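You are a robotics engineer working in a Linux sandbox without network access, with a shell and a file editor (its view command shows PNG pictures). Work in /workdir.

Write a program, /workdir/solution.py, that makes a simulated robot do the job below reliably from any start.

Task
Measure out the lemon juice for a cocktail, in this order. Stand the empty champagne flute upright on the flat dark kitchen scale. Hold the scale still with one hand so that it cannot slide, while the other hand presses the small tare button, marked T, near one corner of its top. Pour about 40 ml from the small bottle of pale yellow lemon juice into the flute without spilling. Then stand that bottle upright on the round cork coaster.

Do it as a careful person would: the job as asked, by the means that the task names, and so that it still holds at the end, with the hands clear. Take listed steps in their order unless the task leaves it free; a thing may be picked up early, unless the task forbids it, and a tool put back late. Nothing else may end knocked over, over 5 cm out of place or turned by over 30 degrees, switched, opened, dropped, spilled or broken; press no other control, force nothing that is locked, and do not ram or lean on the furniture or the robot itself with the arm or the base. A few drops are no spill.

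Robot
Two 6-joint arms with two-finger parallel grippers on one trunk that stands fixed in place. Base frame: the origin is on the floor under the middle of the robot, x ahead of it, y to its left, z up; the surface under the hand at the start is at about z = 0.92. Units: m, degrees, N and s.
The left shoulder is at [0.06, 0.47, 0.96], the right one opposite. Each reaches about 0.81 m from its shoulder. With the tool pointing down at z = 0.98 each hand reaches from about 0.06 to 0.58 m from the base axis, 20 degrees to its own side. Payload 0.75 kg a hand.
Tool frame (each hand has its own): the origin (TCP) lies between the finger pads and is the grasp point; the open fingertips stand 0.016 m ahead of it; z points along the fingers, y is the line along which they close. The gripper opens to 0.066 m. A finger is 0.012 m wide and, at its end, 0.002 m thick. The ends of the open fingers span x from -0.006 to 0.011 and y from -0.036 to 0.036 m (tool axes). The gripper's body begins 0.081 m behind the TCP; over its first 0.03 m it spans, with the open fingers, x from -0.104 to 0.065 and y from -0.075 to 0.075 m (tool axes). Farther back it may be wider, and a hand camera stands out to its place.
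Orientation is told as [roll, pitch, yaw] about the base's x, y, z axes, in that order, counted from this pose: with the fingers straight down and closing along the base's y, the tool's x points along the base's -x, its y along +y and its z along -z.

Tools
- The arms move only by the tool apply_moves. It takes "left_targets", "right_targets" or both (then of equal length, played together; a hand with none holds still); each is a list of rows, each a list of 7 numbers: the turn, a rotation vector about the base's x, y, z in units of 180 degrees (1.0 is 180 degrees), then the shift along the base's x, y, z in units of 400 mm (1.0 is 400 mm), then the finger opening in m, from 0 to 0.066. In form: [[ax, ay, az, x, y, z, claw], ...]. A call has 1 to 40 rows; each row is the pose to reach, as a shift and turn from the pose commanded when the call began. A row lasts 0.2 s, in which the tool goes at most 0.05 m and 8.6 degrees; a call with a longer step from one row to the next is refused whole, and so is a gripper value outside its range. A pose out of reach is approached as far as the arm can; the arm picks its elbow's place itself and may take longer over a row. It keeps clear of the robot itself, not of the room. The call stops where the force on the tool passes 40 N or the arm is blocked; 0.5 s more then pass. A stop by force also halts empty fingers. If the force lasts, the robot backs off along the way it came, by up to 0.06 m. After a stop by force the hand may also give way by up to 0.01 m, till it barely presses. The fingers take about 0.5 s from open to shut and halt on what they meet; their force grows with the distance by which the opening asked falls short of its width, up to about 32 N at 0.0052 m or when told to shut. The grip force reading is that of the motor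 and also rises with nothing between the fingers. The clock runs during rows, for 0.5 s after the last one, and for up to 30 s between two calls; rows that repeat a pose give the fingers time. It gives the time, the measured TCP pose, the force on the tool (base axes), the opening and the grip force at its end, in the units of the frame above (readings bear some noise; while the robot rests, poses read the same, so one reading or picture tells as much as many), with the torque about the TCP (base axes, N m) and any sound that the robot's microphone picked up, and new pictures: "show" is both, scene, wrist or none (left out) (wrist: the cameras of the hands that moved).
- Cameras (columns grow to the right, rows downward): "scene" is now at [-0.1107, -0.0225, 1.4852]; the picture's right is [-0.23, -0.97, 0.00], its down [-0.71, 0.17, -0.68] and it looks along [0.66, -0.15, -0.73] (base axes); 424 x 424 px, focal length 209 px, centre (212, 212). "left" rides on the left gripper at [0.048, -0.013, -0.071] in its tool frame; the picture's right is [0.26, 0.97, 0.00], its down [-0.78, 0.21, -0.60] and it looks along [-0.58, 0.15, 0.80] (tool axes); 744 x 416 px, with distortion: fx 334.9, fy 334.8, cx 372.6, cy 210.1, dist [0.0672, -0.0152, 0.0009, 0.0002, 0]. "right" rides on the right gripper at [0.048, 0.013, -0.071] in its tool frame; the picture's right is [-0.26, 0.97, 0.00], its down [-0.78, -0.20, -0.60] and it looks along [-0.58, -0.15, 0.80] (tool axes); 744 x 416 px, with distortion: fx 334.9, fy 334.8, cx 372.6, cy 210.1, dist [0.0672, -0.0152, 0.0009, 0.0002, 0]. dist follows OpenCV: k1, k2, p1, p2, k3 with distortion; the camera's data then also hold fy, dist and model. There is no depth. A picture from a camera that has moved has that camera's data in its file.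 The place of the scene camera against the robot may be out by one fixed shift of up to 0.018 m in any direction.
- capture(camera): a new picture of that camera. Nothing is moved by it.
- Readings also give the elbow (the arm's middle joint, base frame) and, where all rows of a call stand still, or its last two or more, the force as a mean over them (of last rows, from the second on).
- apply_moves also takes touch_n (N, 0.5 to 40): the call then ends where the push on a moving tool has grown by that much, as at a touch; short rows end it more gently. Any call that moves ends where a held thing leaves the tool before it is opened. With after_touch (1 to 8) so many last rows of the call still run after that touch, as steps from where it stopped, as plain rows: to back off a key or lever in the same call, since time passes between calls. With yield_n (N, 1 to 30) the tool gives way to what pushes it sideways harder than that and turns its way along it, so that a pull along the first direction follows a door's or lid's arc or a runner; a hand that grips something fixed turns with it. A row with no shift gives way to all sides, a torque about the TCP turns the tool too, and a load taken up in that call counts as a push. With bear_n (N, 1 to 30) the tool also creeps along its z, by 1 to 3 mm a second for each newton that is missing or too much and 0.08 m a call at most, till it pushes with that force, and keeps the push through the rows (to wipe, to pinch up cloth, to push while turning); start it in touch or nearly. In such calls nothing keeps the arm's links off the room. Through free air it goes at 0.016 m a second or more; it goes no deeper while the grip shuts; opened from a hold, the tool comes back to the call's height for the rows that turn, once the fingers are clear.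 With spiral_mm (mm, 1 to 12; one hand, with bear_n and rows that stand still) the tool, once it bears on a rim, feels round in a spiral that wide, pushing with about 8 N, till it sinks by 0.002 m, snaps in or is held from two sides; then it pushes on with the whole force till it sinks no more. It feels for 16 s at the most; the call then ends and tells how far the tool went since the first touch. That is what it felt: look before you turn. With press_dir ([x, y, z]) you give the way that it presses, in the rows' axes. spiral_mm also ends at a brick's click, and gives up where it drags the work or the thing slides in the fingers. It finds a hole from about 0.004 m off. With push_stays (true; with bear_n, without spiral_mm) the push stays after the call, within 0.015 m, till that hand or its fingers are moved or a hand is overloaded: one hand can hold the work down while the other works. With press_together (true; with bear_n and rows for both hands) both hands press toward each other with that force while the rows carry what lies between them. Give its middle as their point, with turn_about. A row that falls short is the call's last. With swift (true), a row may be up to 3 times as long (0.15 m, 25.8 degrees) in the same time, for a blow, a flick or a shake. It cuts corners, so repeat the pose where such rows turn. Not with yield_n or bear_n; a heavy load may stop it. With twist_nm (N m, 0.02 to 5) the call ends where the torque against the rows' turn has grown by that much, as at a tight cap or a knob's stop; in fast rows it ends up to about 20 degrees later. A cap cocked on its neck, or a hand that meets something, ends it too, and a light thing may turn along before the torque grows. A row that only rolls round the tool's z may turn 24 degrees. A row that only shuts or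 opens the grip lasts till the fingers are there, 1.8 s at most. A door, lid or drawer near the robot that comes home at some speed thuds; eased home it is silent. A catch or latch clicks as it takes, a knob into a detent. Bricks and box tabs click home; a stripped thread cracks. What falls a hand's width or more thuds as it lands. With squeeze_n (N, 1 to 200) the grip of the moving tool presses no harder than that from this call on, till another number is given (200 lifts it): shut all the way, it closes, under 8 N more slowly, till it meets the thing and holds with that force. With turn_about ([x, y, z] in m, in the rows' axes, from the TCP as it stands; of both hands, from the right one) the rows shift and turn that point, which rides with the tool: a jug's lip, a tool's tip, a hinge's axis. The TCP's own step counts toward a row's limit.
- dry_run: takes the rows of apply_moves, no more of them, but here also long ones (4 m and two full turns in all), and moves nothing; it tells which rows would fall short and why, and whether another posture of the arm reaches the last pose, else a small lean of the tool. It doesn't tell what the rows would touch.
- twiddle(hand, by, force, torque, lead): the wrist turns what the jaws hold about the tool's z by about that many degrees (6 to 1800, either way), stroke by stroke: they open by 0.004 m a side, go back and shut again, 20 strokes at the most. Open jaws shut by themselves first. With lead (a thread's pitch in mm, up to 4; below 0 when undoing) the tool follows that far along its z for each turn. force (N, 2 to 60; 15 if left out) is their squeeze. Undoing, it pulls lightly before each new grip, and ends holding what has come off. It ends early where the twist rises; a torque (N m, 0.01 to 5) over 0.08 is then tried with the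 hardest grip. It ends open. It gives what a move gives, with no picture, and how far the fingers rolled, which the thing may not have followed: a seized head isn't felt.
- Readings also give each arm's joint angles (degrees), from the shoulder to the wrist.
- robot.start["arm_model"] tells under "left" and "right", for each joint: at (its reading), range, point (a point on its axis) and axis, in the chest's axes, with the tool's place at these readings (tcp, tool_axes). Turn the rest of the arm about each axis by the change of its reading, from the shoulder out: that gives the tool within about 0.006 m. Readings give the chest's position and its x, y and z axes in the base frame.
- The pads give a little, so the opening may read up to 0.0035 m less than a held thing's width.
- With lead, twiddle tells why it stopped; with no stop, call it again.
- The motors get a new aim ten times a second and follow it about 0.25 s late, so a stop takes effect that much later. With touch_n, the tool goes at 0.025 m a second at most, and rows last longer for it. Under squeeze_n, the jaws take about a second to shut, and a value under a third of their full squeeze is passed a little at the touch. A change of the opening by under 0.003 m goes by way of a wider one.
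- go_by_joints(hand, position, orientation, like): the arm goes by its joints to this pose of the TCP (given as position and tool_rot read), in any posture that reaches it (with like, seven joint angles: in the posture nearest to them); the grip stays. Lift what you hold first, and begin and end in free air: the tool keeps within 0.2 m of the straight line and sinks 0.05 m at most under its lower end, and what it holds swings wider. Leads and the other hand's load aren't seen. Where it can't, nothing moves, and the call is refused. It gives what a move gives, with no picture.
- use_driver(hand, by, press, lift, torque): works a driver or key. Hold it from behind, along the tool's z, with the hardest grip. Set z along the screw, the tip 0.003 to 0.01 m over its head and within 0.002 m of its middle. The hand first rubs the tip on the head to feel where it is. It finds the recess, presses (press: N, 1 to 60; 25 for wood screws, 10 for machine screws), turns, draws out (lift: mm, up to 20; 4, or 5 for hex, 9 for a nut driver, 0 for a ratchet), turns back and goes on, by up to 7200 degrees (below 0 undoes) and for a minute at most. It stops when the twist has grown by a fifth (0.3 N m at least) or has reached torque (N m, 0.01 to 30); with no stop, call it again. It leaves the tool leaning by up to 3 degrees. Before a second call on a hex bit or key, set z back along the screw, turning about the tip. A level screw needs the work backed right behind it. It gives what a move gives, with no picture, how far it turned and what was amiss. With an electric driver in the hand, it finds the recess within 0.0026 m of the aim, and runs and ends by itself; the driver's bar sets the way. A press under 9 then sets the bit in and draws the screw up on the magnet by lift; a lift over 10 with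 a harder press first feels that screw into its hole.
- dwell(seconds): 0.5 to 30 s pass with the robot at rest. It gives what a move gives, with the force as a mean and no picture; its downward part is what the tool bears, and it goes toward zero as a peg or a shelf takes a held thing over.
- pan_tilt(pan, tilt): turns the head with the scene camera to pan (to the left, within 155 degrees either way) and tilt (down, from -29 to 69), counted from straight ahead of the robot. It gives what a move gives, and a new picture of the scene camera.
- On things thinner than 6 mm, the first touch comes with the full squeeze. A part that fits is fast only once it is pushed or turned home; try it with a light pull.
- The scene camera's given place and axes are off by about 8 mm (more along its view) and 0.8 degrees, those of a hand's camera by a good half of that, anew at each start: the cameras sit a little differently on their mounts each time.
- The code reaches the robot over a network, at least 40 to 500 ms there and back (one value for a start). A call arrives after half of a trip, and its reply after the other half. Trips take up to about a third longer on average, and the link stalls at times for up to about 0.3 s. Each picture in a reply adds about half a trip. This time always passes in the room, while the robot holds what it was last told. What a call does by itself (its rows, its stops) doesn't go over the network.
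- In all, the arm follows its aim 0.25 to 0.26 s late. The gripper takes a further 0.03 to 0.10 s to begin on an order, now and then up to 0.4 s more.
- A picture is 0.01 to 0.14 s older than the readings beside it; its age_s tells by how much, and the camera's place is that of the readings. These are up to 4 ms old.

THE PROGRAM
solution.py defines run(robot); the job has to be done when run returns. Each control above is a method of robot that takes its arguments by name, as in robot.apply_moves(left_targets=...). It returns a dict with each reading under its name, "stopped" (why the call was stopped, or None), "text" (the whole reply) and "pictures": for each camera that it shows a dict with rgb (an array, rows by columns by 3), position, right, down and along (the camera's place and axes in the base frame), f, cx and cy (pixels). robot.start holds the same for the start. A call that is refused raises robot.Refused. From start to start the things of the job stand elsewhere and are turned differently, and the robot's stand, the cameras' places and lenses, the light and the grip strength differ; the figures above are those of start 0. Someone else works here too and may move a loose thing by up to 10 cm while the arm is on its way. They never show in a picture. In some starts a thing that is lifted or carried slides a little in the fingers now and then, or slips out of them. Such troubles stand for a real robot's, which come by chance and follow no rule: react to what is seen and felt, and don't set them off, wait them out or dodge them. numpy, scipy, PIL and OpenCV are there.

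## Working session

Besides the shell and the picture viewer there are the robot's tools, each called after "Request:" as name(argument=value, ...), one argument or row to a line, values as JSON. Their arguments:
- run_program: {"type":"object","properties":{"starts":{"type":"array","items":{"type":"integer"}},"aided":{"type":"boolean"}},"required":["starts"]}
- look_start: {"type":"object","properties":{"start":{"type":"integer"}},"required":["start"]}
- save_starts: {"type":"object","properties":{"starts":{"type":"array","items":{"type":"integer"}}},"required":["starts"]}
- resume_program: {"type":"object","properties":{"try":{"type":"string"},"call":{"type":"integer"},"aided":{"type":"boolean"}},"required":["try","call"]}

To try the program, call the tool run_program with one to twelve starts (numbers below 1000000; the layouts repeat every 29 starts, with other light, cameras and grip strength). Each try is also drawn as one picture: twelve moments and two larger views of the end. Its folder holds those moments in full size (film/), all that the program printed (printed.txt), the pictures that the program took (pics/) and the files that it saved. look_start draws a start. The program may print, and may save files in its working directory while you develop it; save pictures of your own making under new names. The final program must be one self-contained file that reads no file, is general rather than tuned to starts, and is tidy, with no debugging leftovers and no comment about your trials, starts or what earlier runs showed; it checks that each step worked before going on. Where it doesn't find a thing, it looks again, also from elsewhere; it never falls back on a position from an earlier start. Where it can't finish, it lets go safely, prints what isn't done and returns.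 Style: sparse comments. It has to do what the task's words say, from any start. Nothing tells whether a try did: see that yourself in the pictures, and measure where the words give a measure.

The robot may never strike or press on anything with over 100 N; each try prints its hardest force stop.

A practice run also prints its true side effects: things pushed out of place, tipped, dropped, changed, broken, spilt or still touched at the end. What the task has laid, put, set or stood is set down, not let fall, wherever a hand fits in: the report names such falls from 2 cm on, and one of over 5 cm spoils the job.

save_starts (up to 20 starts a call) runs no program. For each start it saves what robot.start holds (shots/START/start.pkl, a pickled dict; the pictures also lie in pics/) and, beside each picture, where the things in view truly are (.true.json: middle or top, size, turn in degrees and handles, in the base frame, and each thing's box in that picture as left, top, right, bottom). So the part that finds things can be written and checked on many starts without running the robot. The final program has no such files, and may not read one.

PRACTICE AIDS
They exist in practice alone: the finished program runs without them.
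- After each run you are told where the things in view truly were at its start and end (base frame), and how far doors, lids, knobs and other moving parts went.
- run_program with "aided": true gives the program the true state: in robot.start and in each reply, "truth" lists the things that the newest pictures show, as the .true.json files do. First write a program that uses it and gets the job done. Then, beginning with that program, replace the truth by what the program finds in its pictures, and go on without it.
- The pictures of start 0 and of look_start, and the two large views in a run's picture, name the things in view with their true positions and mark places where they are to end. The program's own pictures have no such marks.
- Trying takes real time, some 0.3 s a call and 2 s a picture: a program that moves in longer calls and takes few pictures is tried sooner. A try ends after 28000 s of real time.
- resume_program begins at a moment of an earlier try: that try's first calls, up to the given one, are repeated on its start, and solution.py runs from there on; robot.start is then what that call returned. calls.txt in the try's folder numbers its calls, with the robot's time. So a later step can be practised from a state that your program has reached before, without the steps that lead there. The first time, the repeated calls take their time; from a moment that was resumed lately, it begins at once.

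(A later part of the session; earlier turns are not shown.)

View /workdir/v/a.png

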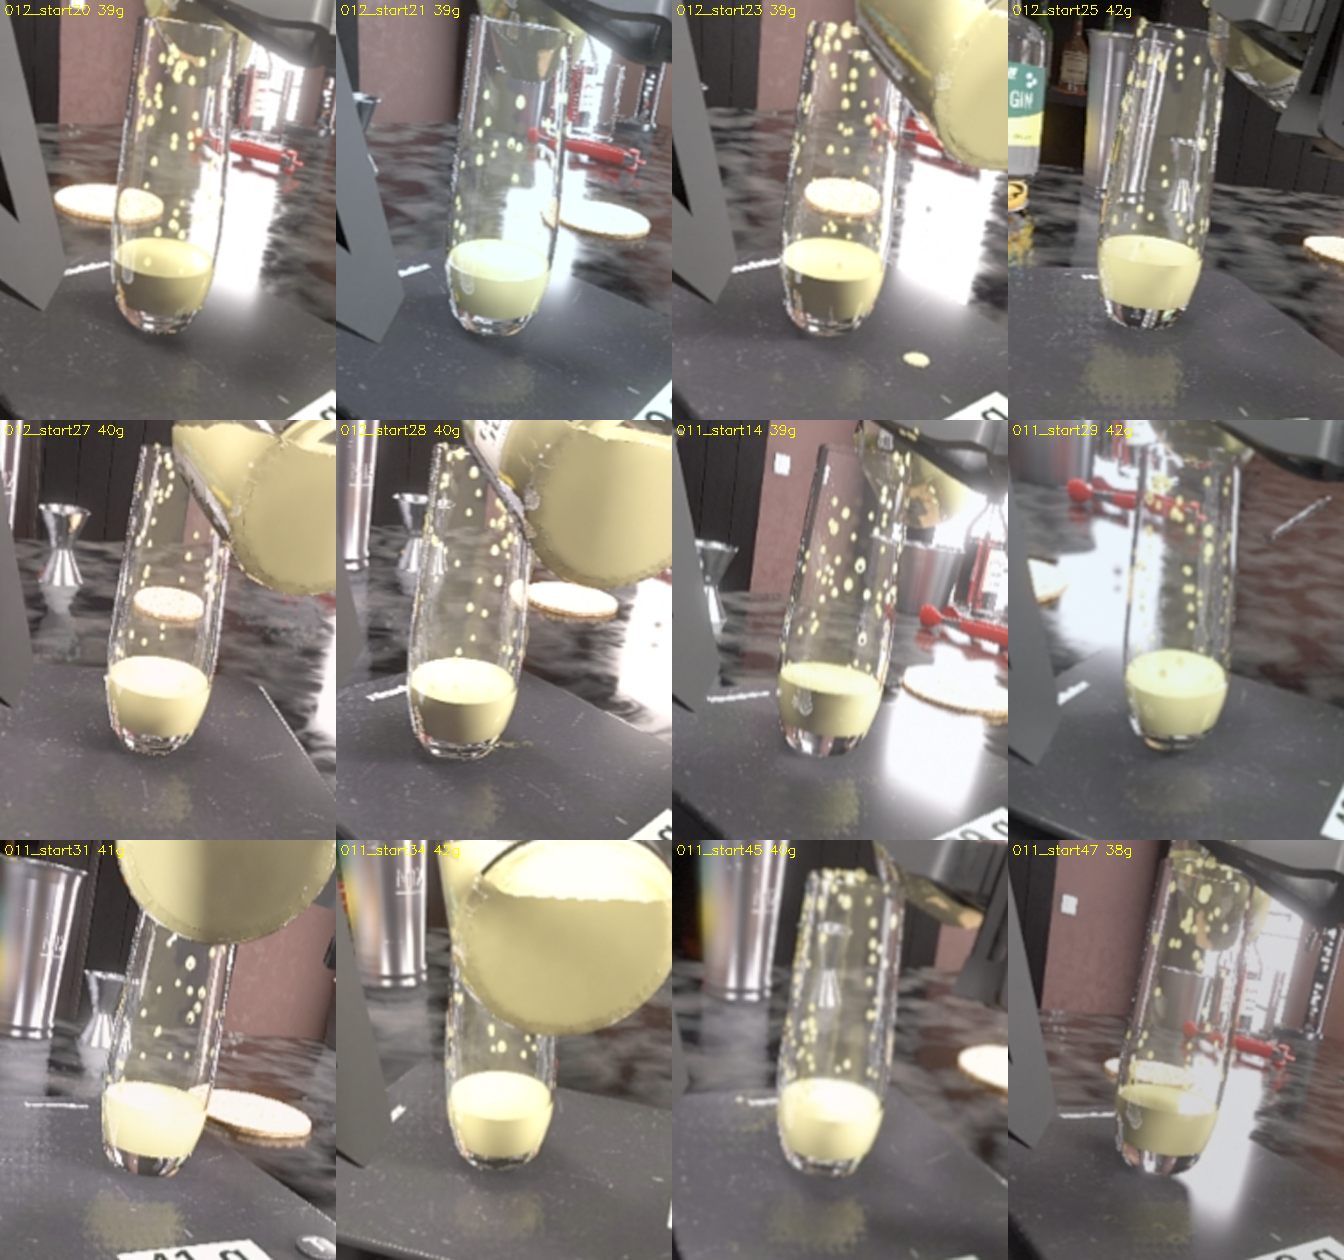

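```bash
cd /workdir; cat build.sh; wc -l src/*.py; cat src/a_geom.py src/b_vision.py
```

```text
#!/bin/bash
cd /workdir; cat src/[a-y]_*.py src/z_dev.py > solution.py; python3 -m py_compile solution.py
  162 src/a_geom.py
  333 src/b_vision.py
  207 src/c_arm.py
   63 src/d_read.py
  279 src/e_plan.py
  381 src/f_job.py
   64 src/z_dev.py
   52 src/zz_fault.py
 1541 total
"""Stands a flute on a kitchen scale, tares it, pours 40 ml of lemon juice and parks the bottle."""
from contextlib import suppress
from functools import cached_property
from itertools import product

import cv2
import numpy as np
from scipy.optimize import least_squares
from scipy.spatial.transform import Rotation

TABLE = 0.92
SCALE_TOP = TABLE + 0.018
UP = np.array([0.0, 0.0, 1.0])
DEG = np.pi / 180
OPEN = 0.066


class Trouble(Exception):
    """A step that could not be done."""


# ---------------------------------------------------------------- geometry

def unit(v):
    return v / (np.linalg.norm(v, axis=-1, keepdims=True) + 1e-12)


def turn(vector):
    return Rotation.from_rotvec(vector).as_matrix()


def turn_of(matrix):
    return Rotation.from_matrix(matrix).as_rotvec()


def about(axis, angle):
    """Rotation matrices about coordinate axis 0, 1 or 2."""
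    angle = np.asarray(angle, float)
    i, j = (axis + 1) % 3, (axis + 2) % 3
    out = np.zeros(angle.shape + (3, 3))
    out[..., axis, axis] = 1
    out[..., i, i] = out[..., j, j] = np.cos(angle)
    out[..., j, i] = np.sin(angle)
    out[..., i, j] = -np.sin(angle)
    return out


def apply(matrix, vector):
    return np.einsum('...ij,...j->...i', matrix, vector)


def wrap(angle):
    return (angle + np.pi) % (2 * np.pi) - np.pi


def azimuth(v):
    return np.arctan2(v[..., 1], v[..., 0])


def level(angle):
    return np.stack([np.cos(angle), np.sin(angle), 0 * angle], -1)


def gap(a, b):
    """Horizontal distance."""
    return np.linalg.norm(np.asarray(a)[..., :2] - np.asarray(b)[..., :2], axis=-1)


def lattice(*axes):
    return np.stack(np.meshgrid(*axes, indexing='ij'), -1).reshape(-1, len(axes))


def span(half, step):
    count = int(round(half / step))
    return np.arange(-count, count + 1) * step


TOOL_AHEAD = about(1, np.pi / 2)
TOOL_DOWN = about(1, np.pi)


def attitude(heading, dip, roll=0.0):
    """Tool axes for fingers that point along heading, dipped below the horizontal."""
    return about(2, heading) @ about(1, dip) @ about(0, roll) @ TOOL_AHEAD


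def blend(keys, count):
    """Poses (position, axes) from each key pose to the next, the first one included."""
    yield keys[0]
    for (position, axes), (goal, goal_axes) in zip(keys, keys[1:]):
        twist = turn_of(goal_axes @ np.swapaxes(axes, -1, -2))
        for share in np.arange(1, count + 1) / count:
            yield position + share * (goal - position), turn(share * twist) @ axes


def short_of(value, wish):
    """A cost that rises from nothing at the wish to one at zero."""
    return np.maximum(1 - value / wish, 0) ** 2


def rounded_box(centre, size, radius, step):
    """Points and tangents round a flat rectangle, counter-clockwise."""
    points, tangents = [], []
    for side in range(4):
        out, along = level(side * np.pi / 2), level((side + 1) * np.pi / 2)
        depth, half = size[side % 2] / 2, size[1 - side % 2] / 2 - radius
        for s in span(half - step / 2, step):
            points.append(out * depth + along * s)
            tangents.append(along)
        for a in np.arange(step / radius / 2, np.pi / 2, step / radius):
            points.append(out * (depth - radius + radius * np.cos(a)) + along * (half + radius * np.sin(a)))
            tangents.append(along * np.cos(a) - out * np.sin(a))
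    return np.array(points) + centre, np.array(tangents)


class Kinematics:
    """A shoulder, an elbow and a spherical wrist, sized from the robot's own arm model."""
    JOINTS = [0, 1, 3, 4, 5, 6]

    def __init__(self, start, side):
        model = start['arm_model'][side]
        point, axis = np.array(model['point']), np.array(model['axis'])
        upper, fore, hand = point[3] - point[1], point[5] - point[3], model['tcp'] - point[5]
        self.shoulder = point[1] + start['chest position']
        self.upper, self.fore, self.hand = np.linalg.norm([upper, fore, hand], axis=1)
        self.sign = np.sign([axis[0, 2], 1, 1, axis[4] @ fore, 1, axis[6] @ hand])
        self.home = self.angles(model['at'])
        self.kink = np.arctan2(upper @ level(self.home[0]), upper[2]) - self.home[1]
        self.limits = np.sort(np.radians(model['range'])[self.JOINTS] * self.sign[:, None]).T

    def angles(self, reading):
        return np.radians(reading)[self.JOINTS] * self.sign

    def elbow(self, q):
        lean = q[..., 1] + self.kink
        return self.shoulder + self.upper * (np.sin(lean)[..., None] * level(q[..., 0]) + np.cos(lean)[..., None] * UP)

    def wrist(self, position, axes):
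        return position - self.hand * axes[..., 2] - self.shoulder

    def forward(self, q):
        fore = about(2, q[..., 0]) @ about(1, q[..., 1] + q[..., 2] - np.pi / 2)
        hand = fore @ about(0, q[..., 3]) @ about(1, q[..., 4]) @ about(0, q[..., 5])
        return self.elbow(q) + self.fore * fore[..., 0] + self.hand * hand[..., 0], hand @ TOOL_AHEAD

    def inverse(self, position, axes, near=None):
        """Joint angles, and how far they are inside the limits (negative: out of reach)."""
        wrist = self.wrist(position, axes)
        reach = np.linalg.norm(wrist, axis=-1)
        slope = np.arcsin(wrist[..., 2] / reach)
        at_shoulder = np.arccos(np.clip((self.upper ** 2 + reach ** 2 - self.fore ** 2) / (2 * self.upper * reach), -1, 1))
        at_wrist = np.arccos(np.clip((self.fore ** 2 + reach ** 2 - self.upper ** 2) / (2 * self.fore * reach), -1, 1))
        swing, lift, droop = azimuth(wrist), np.pi / 2 - slope - at_shoulder - self.kink, at_wrist - slope
        m = np.swapaxes(about(2, swing) @ about(1, droop), -1, -2) @ axes @ TOOL_AHEAD.T
        q = np.stack([swing, lift, droop + np.pi / 2 - lift, np.arctan2(m[..., 1, 0], -m[..., 2, 0]),
                      np.arccos(np.clip(m[..., 0, 0], -1, 1)), np.arctan2(m[..., 0, 1], m[..., 0, 2])], -1)
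        flipped = q.copy()
        flipped[..., 3:] = wrap(q[..., 3:] * [1, -1, 1] + [np.pi, 0, np.pi])
        roll = 0 if near is None else near[..., 3]
        q = np.where((abs(flipped[..., 3] - roll) < abs(q[..., 3] - roll))[..., None], flipped, q)
        margin = np.minimum(q - self.limits[0], self.limits[1] - q).min(-1)
        return q, np.minimum(margin, (self.upper + self.fore - reach) * 15)


# ---------------------------------------------------------------- pictures

def sample(image, pixels):
    """Bilinear lookup; zero outside the picture."""
    flat = np.clip(pixels, -9, 9999).reshape(-1, 2).astype(np.float32)
    padded = np.vstack([flat, np.zeros((-len(flat) % 1024, 2), np.float32)]).reshape(-1, 1024, 2)
    out = cv2.remap(image, padded, None, cv2.INTER_LINEAR, borderMode=cv2.BORDER_CONSTANT)
    return out.reshape((-1,) + image.shape[2:])[:len(flat)].reshape(pixels.shape[:-1] + image.shape[2:])


def blur(image, sigma):
    return cv2.GaussianBlur(image, (0, 0), sigma)


def slopes(image):
    return np.dstack([cv2.Sobel(image, cv2.CV_32F, 1, 0), cv2.Sobel(image, cv2.CV_32F, 0, 1)]) / 8


def doubled(v, floor=1e-6):
    """A direction with its angle doubled, so that both senses agree; weak vectors fade out."""
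    x, y = v[..., 0], v[..., 1]
    return np.stack([x * x - y * y, 2 * x * y], -1) / (x * x + y * y + floor ** 2)[..., None]


def across(v):
    return unit(v[..., ::-1] * [1, -1])


class View:
    """A picture, with the camera's axes (columns) and place in the base frame."""

    def __init__(self, picture):
        self.rgb = picture['rgb']
        self.focal = np.array([picture['f'], picture.get('fy', picture['f'])])
        self.centre = np.array([picture['cx'], picture['cy']])
        self.lens = np.array(picture.get('dist', np.zeros(5)), float)
        self.axes = Rotation.from_matrix(np.array([picture[k] for k in ('right', 'down', 'along')]).T).as_matrix()
        self.place = np.array(picture['position'], float)
        self.clear = np.ones(self.rgb.shape[:2], np.float32)

    @cached_property
    def grey(self):
        return self.rgb.astype(np.float32).mean(2)

    @cached_property
    def gradient(self):
        return slopes(blur(np.log(self.grey + 15), 0.8))

    @cached_property
    def lines(self):
        """Direction of thin, sharp lines, as glass shows them."""
        light = np.log(self.grey + 25)
        return doubled(slopes(blur(light, 0.6) - blur(light, 2.5)), 0.025).astype(np.float32)

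    @cached_property
    def pale(self):
        """How much a pixel looks like lit juice or cork, 0 to 1."""
        red, green, blue = np.moveaxis(self.rgb.astype(np.float32), 2, 0)
        bright = np.minimum(red, green)
        warm = np.clip((bright - blue) / 20, 0, 1)
        return np.maximum(np.clip((bright - 70) / 50, 0, 1) * warm, 0.85 * np.clip((bright - 190) / 40, 0, 1))

    def pixels(self, local):
        k1, k2, p1, p2 = self.lens[:4]
        depth = np.maximum(local[..., 2], 1e-4)
        x, y = local[..., 0] / depth, local[..., 1] / depth
        r2 = np.minimum(x * x + y * y, 2.5)
        gain = 1 + k1 * r2 + k2 * r2 * r2
        return np.stack([x * gain + 2 * p1 * x * y + p2 * (r2 + 2 * x * x),
                         y * gain + 2 * p2 * x * y + p1 * (r2 + 2 * y * y)], -1) * self.focal + self.centre

    def project(self, points):
        return self.pixels((points - self.place) @ self.axes)

    def sees(self, points):
        return sample(self.clear, self.project(points)) > 0.99


def snap(project, x, points, tangents, respond, spread, reaches):
    """Moves the pose x until the model's edges lie on the picture's.

    Returns the pose, each point's support from 0 to 1, and the information that the edges gave.
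    """
    for reach in reaches:
        at = project(x, points)
        normal = across(project(x, points + 1e-4 * tangents) - at)
        offsets = span(reach, 0.25)
        strength = respond(at[:, None] + offsets[:, None] * normal[:, None], normal[:, None])
        best = (strength * np.exp(-0.5 * (offsets / reach) ** 2)).argmax(1)
        target = at + offsets[best, None] * normal
        trust = np.clip(strength[np.arange(len(best)), best], 0, 1)
        for _ in range(4):
            miss, *moved = [((project(x + step, points) - target) * normal).sum(1)
                            for step in np.vstack([0 * x, 1e-5 * np.eye(len(x))])]
            jacobian = (np.array(moved) - miss) / 1e-5
            weighted = jacobian * trust / (1 + (4 * miss / reach) ** 2)
            information = weighted @ jacobian.T
            x = x - np.linalg.solve(information + np.diag(spread ** -2.0), weighted @ miss + x / spread ** 2)
    return x, trust * (abs(miss) < 1), information


# ---------------------------------------------------------------- the fingers

# Corners of one shut finger in the tool frame, and the straight edges between them.
FINGER = np.array([[8.1, 0, 17.2], [-1.8, 0, 17.0], [-23.5, 5.8, -43.5], [18.5, 6.1, -38.5], [1.8, 1.7, -0.5],
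                   [-14.4, 6.1, -46.5], [10.1, 6.5, -44.5], [8.0, 1.8, 17.2], [19.3, 25.8, -38.5]]) / 1000
FINGER_EDGES = [(0, 1), (1, 2), (0, 3), (4, 5), (4, 6), (7, 8)]


def finger_corners(width):
    return [(FINGER + [0, width / 2, 0]) * [1, side, 1] for side in (-1, 1)]


def fit_mount(views, axes, place):
    """Turn and shift of a hand camera on its mount, from the open fingers' edges in several pictures."""
    edges = [(corners[a], corners[b], 6 if b == 1 else 18) for corners in finger_corners(OPEN) for a, b in FINGER_EDGES]
    points = np.vstack([a + np.linspace(0.12, 0.9, n)[:, None] * (b - a) for a, b, n in edges])
    tangents = np.vstack([[unit(b - a)] * n for a, b, n in edges])
    lasting = np.mean([doubled(v.gradient, 0.02) for v in views], 0).astype(np.float32)
    contrast = np.median([np.linalg.norm(v.gradient, axis=2) for v in views], 0).astype(np.float32)
    pixels = views[0].pixels
    shifts = lattice(*[span(0.018, 0.0012)] * 3)
    normal = doubled(across(pixels((points + 1e-4 * tangents - place) @ axes) - pixels((points - place) @ axes)))[::3]
    found = sample(blur(lasting, 3), pixels((points[::3] - place - shifts[:, None]) @ axes))
    x = np.r_[0, 0, 0, shifts[(found * normal).sum((1, 2)).argmax()]]

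    def respond(at, normal):
        return sample(contrast, at) / 0.03 * np.clip((sample(lasting, at) * doubled(normal)).sum(-1), 0, 1)

    x, support, information = snap(lambda x, p: pixels((p - place - x[3:]) @ turn(x[:3]) @ axes), x, points, tangents,
                                   respond, np.array([0.004] * 3 + [0.01] * 3), (8, 6, 4, 3, 2))
    return x, information * (support.mean() > 0.3)


def finger_mask(view, axes, place, width):
    mask = np.ones(view.rgb.shape[:2], np.uint8)
    for corners in finger_corners(width):
        inner, far, tip, outer = view.pixels((corners[[1, 2, 7, 8]] - place) @ axes)
        wedge = [inner, tip, outer, tip + 8 * (outer - tip), inner + 8 * (far - inner), far]
        cv2.fillPoly(mask, [np.round(wedge).astype(np.int32)], 0)
    return cv2.erode(mask, np.ones((11, 11), np.uint8)).astype(np.float32)


# ---------------------------------------------------------------- the scale

# The scale's own frame: on its top, x to the reader's right, y away from the reader.
DISPLAY, DISPLAY_SIZE = np.array([0, -0.0855, 0]), (0.061, 0.0248)
BUTTON = np.array([0.055, -0.086, 0.002])
HOLD_SPOT = np.array([-0.058, -0.088, 0])
PAN = np.array([0, 0.018, 0])
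SCALE_SIZE = (0.169, 0.219)


class Scale:
    def __init__(self, origin, axes, quality=0.0, information=None):
        self.origin, self.axes, self.quality, self.information = origin, axes, quality, information
        self.yaw = azimuth(axes[:, 0])

    def at(self, local):
        return self.origin + local @ self.axes.T

    def covers(self, points, margin=0.0):
        return (abs((points - self.origin) @ self.axes)[..., :2] < np.array(SCALE_SIZE) / 2 + margin).all(-1)

    def corners(self, centre, size):
        return self.at(centre + lattice([-0.5, 0.5], [-0.5, 0.5], [0]) * [*size, 0])

    def flat(self):
        return Scale(np.r_[self.origin[:2], SCALE_TOP], about(2, self.yaw), self.quality)


def scale_edges(step, badge=False):
    """Points and tangents of the top's outline and of its bright patches, and which are the latter."""
    parts = [rounded_box(0, SCALE_SIZE, 0.018, step), rounded_box(DISPLAY, DISPLAY_SIZE, 0.0005, step / 2)]
    if badge:
        parts.append(rounded_box([0, 0.0915, 0], (0.044, 0.01), 0.002, step))
    points, tangents = (np.vstack(column) for column in zip(*parts))
    return points, tangents, np.arange(len(points)) >= len(parts[0][0])


def search_scale(view, centre, half, yaws, keep=3, step=0.003):
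    """The best matches of the scale's top in the picture, laid flat onto the counter."""
    reach = int(0.145 / step)
    xs, ys = (centre[i] + span(half[i] + reach * step, step) for i in (0, 1))
    at = view.project(np.dstack([*np.meshgrid(xs, ys), np.full((len(ys), len(xs)), SCALE_TOP)]))
    seen = cv2.erode(sample(view.clear, at), np.ones((5, 5))) > 0.99
    g = slopes(blur(sample(np.log(blur(view.grey, 0.6) + 15), at), 0.7)) * seen[..., None]
    features = np.dstack([g / np.sqrt((g * g).sum(2, keepdims=True) + 0.12 ** 2), doubled(g, 0.04)]).astype(np.float32)
    points, tangents, bright = scale_edges(step, badge=True)
    matches = []
    for yaw in yaws:
        axes = about(2, yaw)
        outward = across((tangents @ axes.T)[:, :2])
        cells = np.round((points @ axes.T)[:, :2] / step).astype(int) + reach
        pattern = np.zeros((2 * reach + 1, 2 * reach + 1, 4), np.float32)
        np.add.at(pattern, (cells[:, 1], cells[:, 0]), np.c_[-0.7 * outward * bright[:, None], doubled(outward) * ~bright[:, None]])
        score = cv2.matchTemplate(features, blur(pattern, 0.8), cv2.TM_CCORR) / len(points)
        row, column = np.unravel_index(score.argmax(), score.shape)
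        matches.append(Scale(np.array([xs[column + reach], ys[row + reach], SCALE_TOP]), axes, float(score.max())))
    return sorted(matches, key=lambda match: -match.quality)[:keep]


def fit_scale(view, guess, loose=False):
    """The scale's pose from its edges; loose while the camera's own pose is still uncertain."""
    points, tangents, bright = scale_edges(0.004)
    spread = np.array([0.06, 0.06, 0.1, 0.03, 0.03, 0.015] if loose else [0.003, 0.003, 0.1, 0.03, 0.03, 0.001])

    def respond(at, normal):
        g = sample(view.gradient, at)
        rise = (g * normal).sum(-1)
        strength = np.where(bright[:, None], rise, abs(rise)) - abs((g * across(normal)).sum(-1))
        return strength / 0.06 * (sample(view.clear, at).min(1, keepdims=True) > 0.99)

    x, support, information = snap(lambda x, p: view.project(guess.at(p @ turn(x[:3]).T + x[3:])), np.zeros(6),
                                   points, tangents, respond, spread, (7, 5, 3, 2, 2))
    quality = 0.6 * support[~bright].mean() + 0.4 * support[bright].mean()
    return Scale(guess.at(x[3:]), guess.axes @ turn(x[:3]), quality, information)


def find_scale(view, guess, shift, twist, loose=False):
    yaws = guess.yaw + span(twist, 1.5 * DEG)
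    guesses = search_scale(view, guess.origin, (shift, shift), yaws) + [guess]
    return max((fit_scale(view, g, loose) for g in guesses), key=lambda scale: scale.quality)


# ---------------------------------------------------------------- round things

class Round:
    """A body of revolution; the profile gives (height, radius) in mm."""

    def __init__(self, profile):
        self.heights, self.radii = np.array(profile, float).T / 1000
        self.height, self.radius = self.heights[-1], self.radii.max()

    def radius_at(self, height):
        return np.interp(height, self.heights, self.radii)

    def outline(self, eye, count, grow=0.0):
        """Curves seen from eyes (n, 3) in the body's frame: both sides, the rim's far and near arcs, the foot's near arc."""
        h = np.linspace(0.03, 0.98, count) * self.height
        r, lean = self.radius_at(h) + grow, (self.radius_at(h + 0.002) - self.radius_at(h - 0.002)) / 0.004
        toward = azimuth(eye)[:, None]
        graze = np.arccos(np.clip((r - lean * (h - eye[:, 2:])) / gap(eye, [0, 0])[:, None], -0.95, 0.95))
        arc = np.linspace(-1.2, 1.2, max(count // 3, 5))
        sides = [r[:, None] * level(toward + side * graze) + h[:, None] * UP for side in (-1, 1)]
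        rims = [(self.radii[-1] + grow) * level(toward + arc + side) + (self.height + grow / 2) * UP for side in (np.pi, 0)]
        return sides + rims + [(self.radii[0] + grow) * level(toward + arc) - grow / 2 * UP]

    def traces(self, view, feet, axes, count, grow=0.0):
        eye = apply(np.swapaxes(axes, -1, -2), view.place - feet)
        into = np.swapaxes(axes, -1, -2) @ view.axes
        return [view.pixels((curve - eye[:, None]) @ into) for curve in self.outline(eye, count, grow)]

    def balls(self):
        """Heights and radii of balls that cover the body."""
        heights = np.linspace(0.02, self.height - 0.01, 6)
        return heights, self.radius_at(heights)

    def line_score(self, view, feet, fine, axes=np.eye(3)):
        """How well the picture's lines follow the outline, and the share of the outline in view."""
        count = 36 if fine else 18
        lines = np.dstack([blur(view.lines, 1.3 if fine else 2.0) * view.clear[..., None], view.clear])
        sums, seen = [], []
        for trace in self.traces(view, feet, axes, count, -0.0008):
            found = sample(lines, trace)
            sums.append(-(found[..., :2] * doubled(np.gradient(trace, axis=1))).sum((1, 2)))
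            seen.append(found[..., 2].sum(1))
        sides = 0.5 * (sums[0] + sums[1]) + np.minimum(sums[0], sums[1])
        return (sides + sum(sums[2:])) / (3 * count), sum(seen) / (3 * count)

    def pale_score(self, view, feet, fine):
        """How much paler it is just inside the outline than just outside, and the share of the outline in view."""
        image = np.dstack([view.pale, view.clear])
        scores, seen = [], []
        coarse = max(1, np.linalg.norm(feet[0] - view.place) / view.focal[0] / 0.0018)
        for margin in coarse * np.array([0.001, 0.002, 0.004] if fine else [0.004]):
            traces = (self.traces(view, feet, np.eye(3), 6, grow) for grow in (-margin, margin))
            inside, outside = (sample(image, np.concatenate(t[:3] + t[4:], 1)) for t in traces)
            seen.append(inside[..., 1] * outside[..., 1])
            scores.append((inside[..., 0] - outside[..., 0]) * seen[-1])
        return np.mean(scores, (0, 2)), np.mean(seen, (0, 2))


FLUTE = Round([(0, 17.5), (7, 21.5), (25, 25.2), (45, 26.3), (80, 25.3), (143, 21.5)])
BOTTLE = Round([(0, 28), (3, 30.2), (64, 30.2), (70, 28.5), (83, 19), (93, 10), (113, 9.8), (115, 13), (118, 13)])
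COASTER = Round([(0, 50), (6, 50)])
COUNTER = lattice(np.arange(0.27, 0.82, 0.0035), np.arange(-0.55, 0.55, 0.0035), [TABLE])


def bottle_score(poured):
    """Scores the bottle by its glass and, except against the pale coaster, by its juice."""
    juice = Round([(0, 27), (5, 29.3), (max(59 - 0.37 * poured, 20), 29.3)])

    def score(view, feet, fine):
        lines, seen = BOTTLE.line_score(view, feet, fine)
        return np.where(feet[:, 2] > TABLE, [1.25 * lines, seen], np.mean([(lines, seen), juice.pale_score(view, feet, fine)], 0))

    return score


class Thing:
    """A round thing: where its foot is, and what the pictures so far say for each place on the counter."""

    def __init__(self, name, body, score, enough):
        self.name, self.body, self.score, self.enough = name, body, score, enough
        self.foot, self.views, self.votes = None, [], np.zeros((2, len(COUNTER)))

    def forget(self):
        self.views, self.votes = [], 0 * self.votes

    def vote(self, view, places):
        shown = np.flatnonzero(view.sees(places + self.body.height / 3 * UP))
        for first in range(0, len(shown), 6000):
            some = shown[first:first + 6000]
            self.votes[:, some] += self.score(view, places[some], False)

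    def likeliest(self, places, allowed):
        return places[(self.votes[0] / (self.votes[1] + 0.7) - ~allowed).argmax()]

    def match(self, views, near, half):
        """The place near the given one that suits the views best, and each view's score for it."""
        for reach, step, fine in ((half, 0.002, False), (0.004, 0.0005, True)):
            feet = near + lattice(span(reach, step), span(reach, step), [0])
            scores, seen = np.moveaxis([self.score(view, feet, fine) for view in views], 1, 0)
            best = (scores.sum(0) / (seen.sum(0) + 0.3)).argmax()
            near = feet[best]
        return near, scores[:, best] / np.maximum(seen[:, best], 0.5)

    def distance(self, points):
        offset = points - self.foot
        return np.hypot(np.maximum(gap(offset, [0, 0]) - self.body.radius, 0), np.maximum(offset[..., 2] - self.body.height, 0))
```

```bash
cd /workdir; cat src/c_arm.py src/d_read.py
```

```text
# ---------------------------------------------------------------- an arm

def hand_balls(width, side):
    """Balls (x, y, z, radius) in the tool frame that cover the hand; the first four are the finger ends."""
    finger = [(0.003, 0.002, 0.009, 0.008), (0.001, 0.007, -0.012, 0.012), (0, 0.015, -0.035, 0.02), (0, 0.018, -0.062, 0.025)]
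    fingers = [(x, sign * (y + width / 2), z, r) for x, y, z, r in finger for sign in (-1, 1)]
    body = [(0, -0.052, -0.095, 0.03), (0, 0, -0.1, 0.035), (0, 0.052, -0.095, 0.03), (-0.05, 0, -0.11, 0.027),
            (-0.083, 0, -0.1, 0.031), (0.048, -0.013 * side, -0.088, 0.021), (0, 0, -0.15, 0.038), (0, 0, -0.2, 0.04)]
    return np.array(fingers + body)


class Arm:
    """One arm. Angles and poses are true ones: the readings corrected by the calibration."""
    PLAY = np.array([0.15, 0.8, 0.38, 0.12, 0.22, 0.12]) * DEG
    MOST_SAG = np.array([0.6, 2.0, 2.0, 0.8, 1.5, 0.8]) * DEG
    STIFFNESS = np.array([200, 200, 200, 60, 60, 60])

    def __init__(self, robot, name, report):
        self.robot, self.name, self.side, self.report = robot, name, 1 if name == 'left' else -1, report
        self.kin = Kinematics(robot.start, name)
        self.offset, self.mount = np.zeros(6), np.zeros(6)
        self.grip = OPEN
        self.held = self.held_foot = self.held_axes = self.held_width = None
        self.update(robot.start)
        position, axes = self.read_pose
        self.first_view = View(robot.start['pictures'][name])
        self.given_camera = axes.T @ self.first_view.axes, axes.T @ (self.first_view.place - position)
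        self.aim = self.read.copy()
        self.sag = np.array([0, -0.4, -0.5, 0, 0.2, 0]) * DEG

    def update(self, reply):
        self.read = self.kin.angles(reply[self.name + '_joint angles'])
        self.read_pose = (np.array(reply[self.name + '_position']),
                          Rotation.from_euler('xyz', reply[self.name + '_tool_rot'], degrees=True).as_matrix() @ TOOL_DOWN)
        self.width, self.time = reply[self.name + '_width'], reply['t']

    @property
    def q(self):
        return self.read + self.offset

    @property
    def pose(self):
        return self.corrected(self.read, self.read_pose, self.offset)

    @property
    def load(self):
        """The held thing's foot and axes."""
        position, axes = self.pose
        return position + axes @ self.held_foot, axes @ self.held_axes

    def lost_load(self):
        return self.held and self.width < self.held_width - 0.008

    def corrected(self, read, read_pose, offset):
        positions, axes = self.kin.forward(np.array([read, read + offset]))
        return read_pose[0] + positions[1] - positions[0], axes[1] @ axes[0].T @ read_pose[1]

    def camera(self, mount=None):
        """The camera's axes and place in the tool frame."""
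        mount = self.mount if mount is None else mount
        return turn(mount[:3]) @ self.given_camera[0], self.given_camera[1] + mount[3:]

    def view(self):
        view = View(self.robot.capture(camera=self.name)['pictures'][self.name])
        view.taken = self.read, self.read_pose, self.width
        return self.locate(view)

    def locate(self, view):
        view.tool = position, axes = self.corrected(*view.taken[:2], self.offset)
        camera_axes, camera_place = self.camera()
        view.axes, view.place = axes @ camera_axes, position + axes @ camera_place
        view.clear = finger_mask(view, camera_axes, camera_place, view.taken[2])
        return view

    def balls(self, q, width=None):
        """Centres (..., n, 3) and radii of balls that cover the hand and the forearm."""
        hand = hand_balls(self.width if width is None else width, self.side)
        position, axes = self.kin.forward(q)
        centres = position[..., None, :] + hand[:, :3] @ np.swapaxes(axes, -1, -2)
        wrist, elbow = centres[..., -1:, :], self.kin.elbow(q)[..., None, :]
        forearm = wrist + np.linspace(0.17, 1, 6)[:, None] * (elbow - wrist)
        return np.concatenate([centres, forearm], -2), np.r_[hand[:, 3], [0.037] * 6]

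    def all_balls(self, q):
        """The same with the load."""
        centres, radii = self.balls(q)
        if not self.held:
            return centres, radii
        heights, sizes = self.held.body.balls()
        position, axes = self.kin.forward(q)
        load = position[..., None, :] + (self.held_foot + heights[:, None] * self.held_axes[:, 2]) @ np.swapaxes(axes, -1, -2)
        return np.concatenate([centres, load], -2), np.r_[radii, sizes]

    def straight(self, *keys):
        """The joint path that takes the tool straight from pose to pose."""
        path, keys = [self.q], [self.pose, *keys]
        for a, b in zip(keys, keys[1:]):
            count = int(max(np.linalg.norm(b[0] - a[0]) / 0.01, np.linalg.norm(turn_of(b[1] @ a[1].T)) / (3 * DEG))) + 1
            for position, axes in list(blend([a, b], count))[1:]:
                q, margin = self.kin.inverse(position, axes, path[-1])
                if margin < 0:
                    raise Trouble(f'the {self.name} arm cannot reach far enough')
                path.append(q)
        return np.array(path[1:])

    def follow(self, path, speed=0.03, hold=1, free=True):
        """Runs through a joint path at so many metres a row, leading each joint by its friction."""
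        path = np.vstack([self.q, np.reshape(path, (-1, 6))])
        count = int(np.linalg.norm(np.diff(path, axis=0), axis=1).max() / (0.5 * DEG)) + 4
        knots = np.arange(len(path))
        path = np.stack([np.interp(np.linspace(0, knots[-1], knots[-1] * count + 1), knots, joint) for joint in path.T], 1)
        lead = np.clip((self.aim - self.read - self.sag) / self.PLAY, -1, 1)
        aims = [self.aim]
        for before, q in zip(path, path[1:]):
            lead = np.clip(lead + (q - before) / (0.05 * DEG), -1, 1)
            aims.append(q - self.offset + self.sag + self.PLAY * lead)
        self.send(np.array(aims), speed, hold)
        if free:
            lag = self.aim - self.read - self.PLAY * lead
            self.sag += 0.75 * (abs(lead) > 0.99) * (np.clip(lag, -self.MOST_SAG, self.MOST_SAG) - self.sag)

    def send(self, aims, speed, hold, **options):
        positions, axes = self.kin.forward(aims)
        shift = np.linalg.norm(np.diff(positions, axis=0), axis=1)
        twist = np.linalg.norm(turn_of(axes[1:] @ np.swapaxes(axes[:-1], 1, 2)), axis=1)
        effort = np.maximum.reduce([shift, 0.3 * twist, 0.2 * abs(np.diff(aims, axis=0)).max(1)])
        length = np.r_[0, np.cumsum(effort + 1e-9)]
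        count = int(1.2 * length[-1] / speed) + 1
        time = np.arange(count + 1) / count
        marks = length[-1] * (time - 0.2 * np.sin(2 * np.pi * time) / (2 * np.pi))
        stops = np.stack([np.interp(marks, length, joint) for joint in aims.T], 1)
        stops = np.vstack([stops, np.repeat(aims[-1:], hold, 0)])
        for first in range(0, len(stops) - 1, 40):
            positions, axes = self.kin.forward(stops[first:first + 41])
            rows = np.c_[turn_of(axes[1:] @ axes[0].T) / np.pi, (positions[1:] - positions[0]) / 0.4]
            reply = self.robot.apply_moves(**{self.name + '_targets': [[*row, self.grip] for row in rows.tolist()]}, **options)
            self.report(reply)
            if reply['stopped'] or self.lost_load():
                self.aim = self.read + self.sag
                raise Trouble(f"the {self.name} arm had to stop: {reply['stopped'] or 'its grip is empty'}")
        self.aim = aims[-1].copy()

    def move(self, position, axes=None, speed=0.015, within=None, **options):
        """Goes straight to a pose and, if asked, corrects what friction left."""
        axes = self.pose[1] if axes is None else axes
        self.follow(self.straight((position, axes)), speed, **options)
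        for _ in range(3 if within else 0):
            if np.linalg.norm(self.pose[0] - position) < within:
                break
            self.follow(self.straight((position, axes)), 0.02, hold=2)

    def push(self, point, newtons):
        """Leans on a point of the tool, straight down, by setting each joint's aim ahead as far as its torque asks."""
        positions, axes = self.kin.forward(self.q + 1e-4 * np.vstack([np.zeros(6), np.eye(6)]))
        heights = (positions + axes @ point)[:, 2]
        self.send(np.array([self.aim, self.aim - newtons * (heights[1:] - heights[0]) / 1e-4 / self.STIFFNESS]), 0.008, 2)

    def wait(self, seconds):
        self.report(self.robot.dwell(seconds=seconds))

    def fingers(self, width, rows=3, **options):
        self.grip = width
        self.send(np.array([self.aim, self.aim]), 1.0, rows, **options)


def calibrate(sightings, mounts, guess):
    """Joint offsets and camera mounts of the arms, from views of the scale; returns its pose and the views' misfits."""
    arms = list(mounts)
    spread = np.r_[np.tile([0.015, 0.015, 0.015, 0.03, 0.04, 0.07] + [0.007] * 3 + [0.006] * 3, len(arms)), 0.03, 0.03, 0.1]
    noise = np.diag(np.array([0.003] * 3 + [0.0008] * 3) ** 2)
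    terms = []
    for arm, view, seen in sightings:
        covariance = np.linalg.inv(seen.information + np.eye(6)) + noise
        terms.append((arm, view, view.axes.T @ seen.axes, view.axes.T @ (seen.origin - view.place),
                      np.linalg.cholesky(np.linalg.inv(covariance)).T))
    roots = {arm: np.linalg.cholesky(information + 1e-6 * np.eye(6)).T / 2 for arm, (_, information) in mounts.items()}

    def unpack(x):
        own = {arm: np.split(x[12 * i:12 * i + 12], 2) for i, arm in enumerate(arms)}
        return own, Scale(guess.origin + [x[-3], x[-2], 0], about(2, guess.yaw + x[-1]))

    def misfits(x):
        own, scale = unpack(x)
        out = []
        for arm, view, axes_seen, origin_seen, weight in terms:
            position, axes = arm.corrected(*view.taken[:2], own[arm][0])
            camera_axes, camera_place = arm.camera(own[arm][1])
            origin = position + axes @ (camera_place + camera_axes @ origin_seen)
            out.append(weight @ np.r_[turn_of(scale.axes.T @ axes @ camera_axes @ axes_seen), (origin - scale.origin) @ scale.axes])
        return np.array(out)

    def residuals(x, trust):
        own = unpack(x)[0]
        return np.concatenate([(misfits(x) * trust[:, None]).ravel(), x / spread]
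                              + [roots[arm] @ (own[arm][1] - mounts[arm][0]) for arm in arms])

    x, trust = np.zeros(len(spread)), np.ones(len(terms))
    for _ in range(5):
        x = least_squares(residuals, x, x_scale=spread, args=(trust,), max_nfev=3).x
        misfit = np.linalg.norm(misfits(x), axis=1)
        trust = 1 / np.sqrt(1 + (misfit / 4) ** 2)
    own, scale = unpack(x)
    for arm in arms:
        arm.offset, arm.mount = own[arm]
    return scale, misfit


# ---------------------------------------------------------------- the display

# Ink of the display's signs, 0 to f, in 15 rows of 8.
GLYPHS = {
    '0': '026a952018ffec514ec67d927e813cb38e612bd49e612bd49e612bd48e612cd46d824db34cc8bf7117defa2001465200000000000000000000000000',
    '1': '0027730014cfd4003bcdd400354bd400102bd400002bd400002ad400002ad400002bd411148ef8644befedb524444431000000000000000000000000',
    '2': '0268863129edbb725cb67ba345314cb411017ea20016dd51016de71114de61012cf821117fe988748ddccc9334444431000000000000000000000000',
    '3': '0268863129edca726ca67ba445315bb410139d81003aeb410148aa7312224aa458624bc57ba8afb448bdec5112566300000100000000000000000000',
    '4': '000157410016dc61004cfc61018cbc6204b88b6129937b616c528c62ac99de959bbbdfc733338d8300016a4100013311000000000000000000000000',
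    '5': '268888613dfddc814db322104e9221104ecbc9315efddea236523bd5011019e647412ae56ec79fb228dffc4001354200000000000000000000000000',
    '6': '0148863115decb723cd779616d9344217d9897429eecbc849fb56bb68e8129d77c933cd649b9bfa3249ceb4101355200000000000000000000000000',
    '7': '378899846ceeefd545667dc410017e710003cc300018e710103dd300107f910001af610012ce400113bb300102431000000000000000000000000000',
    '8': '0258852129fdbc724fc56bb45d923cc34a969f9126defc512ce77b837f8129d58e712ad57da67ec338cced5012455200000000000000000000000000',
    '9': '0157742029edca515eb57b827e713ab47d723bc45ca69fc54accddc414565ab414524ca23a98ce6127bdd72002353100000000000000000000000000',
    'g': '00000000000000000134323217dd9ab55ee99ee69f824bd6ae6129d6ad6129d69e724be67dc8afe639ddbcd614654ad549857dc34added7114787411',
}
TEXT_SIZE, TEXT_WIDTH = 0.0216, 0.0514
DIGIT_WIDTH, UNIT_WIDTH = 0.556, 0.889


def normalised(patches):
    return unit(patches - patches.mean(-1, keepdims=True))


def display_cells(view, scale, digits):
    """The ink in each sign's cell, the unit's last, if the number has so many digits; for several small shifts."""
    width = digits * DIGIT_WIDTH + UNIT_WIDTH
    size = min(TEXT_SIZE, TEXT_WIDTH / width)
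    middles = np.r_[(np.arange(digits) + 0.5) * DIGIT_WIDTH, width - 0.31] - width / 2
    cell = lattice(np.linspace(0.45, -0.45, 15), np.linspace(-0.25, 0.25, 8), [0])[:, [1, 0, 2]]
    shifts = lattice(span(0.0012, 0.0003), span(0.0009, 0.0003), [0])
    points = DISPLAY + shifts[:, None, None] + size * (middles[:, None, None] * [1, 0, 0] + cell)
    return normalised(-sample(blur(view.grey, 0.5), view.project(scale.at(points))))


def fit_display(view, scale):
    points, tangents = rounded_box(0, DISPLAY_SIZE, 0.0005, 0.002)

    def placed(x):
        axes = scale.axes @ about(2, x[2])
        return Scale(scale.at(DISPLAY + [x[0], x[1], 0]) - axes @ DISPLAY, axes)

    def respond(at, normal):
        return (sample(view.gradient, at) * normal).sum(-1) / 0.06

    return placed(snap(lambda x, p: view.project(placed(x).at(p + DISPLAY)), np.zeros(3), points, tangents, respond,
                       np.array([0.01, 0.01, 0.05]), (6, 4, 2, 2))[0])


def read_display(view, scale):
    """The grams shown, or None if they are not legible."""
    signs = list(GLYPHS)
    glyphs = normalised(np.array([[int(ink, 16) for ink in GLYPHS[sign]] for sign in signs], float))
    scale, best, grams = fit_display(view, scale), 0.8, None
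    for digits in (1, 2, 3, 4):
        likeness = display_cells(view, scale, digits) @ glyphs.T
        likeness = likeness[likeness.max(2).sum(1).argmax()]
        text, worst = ''.join(signs[i] for i in likeness.argmax(1)), likeness.max(1).min()
        if text[:-1].isdigit() and text[-1] == 'g' and worst > best:
            best, grams = worst, int(text[:-1])
    return grams
```

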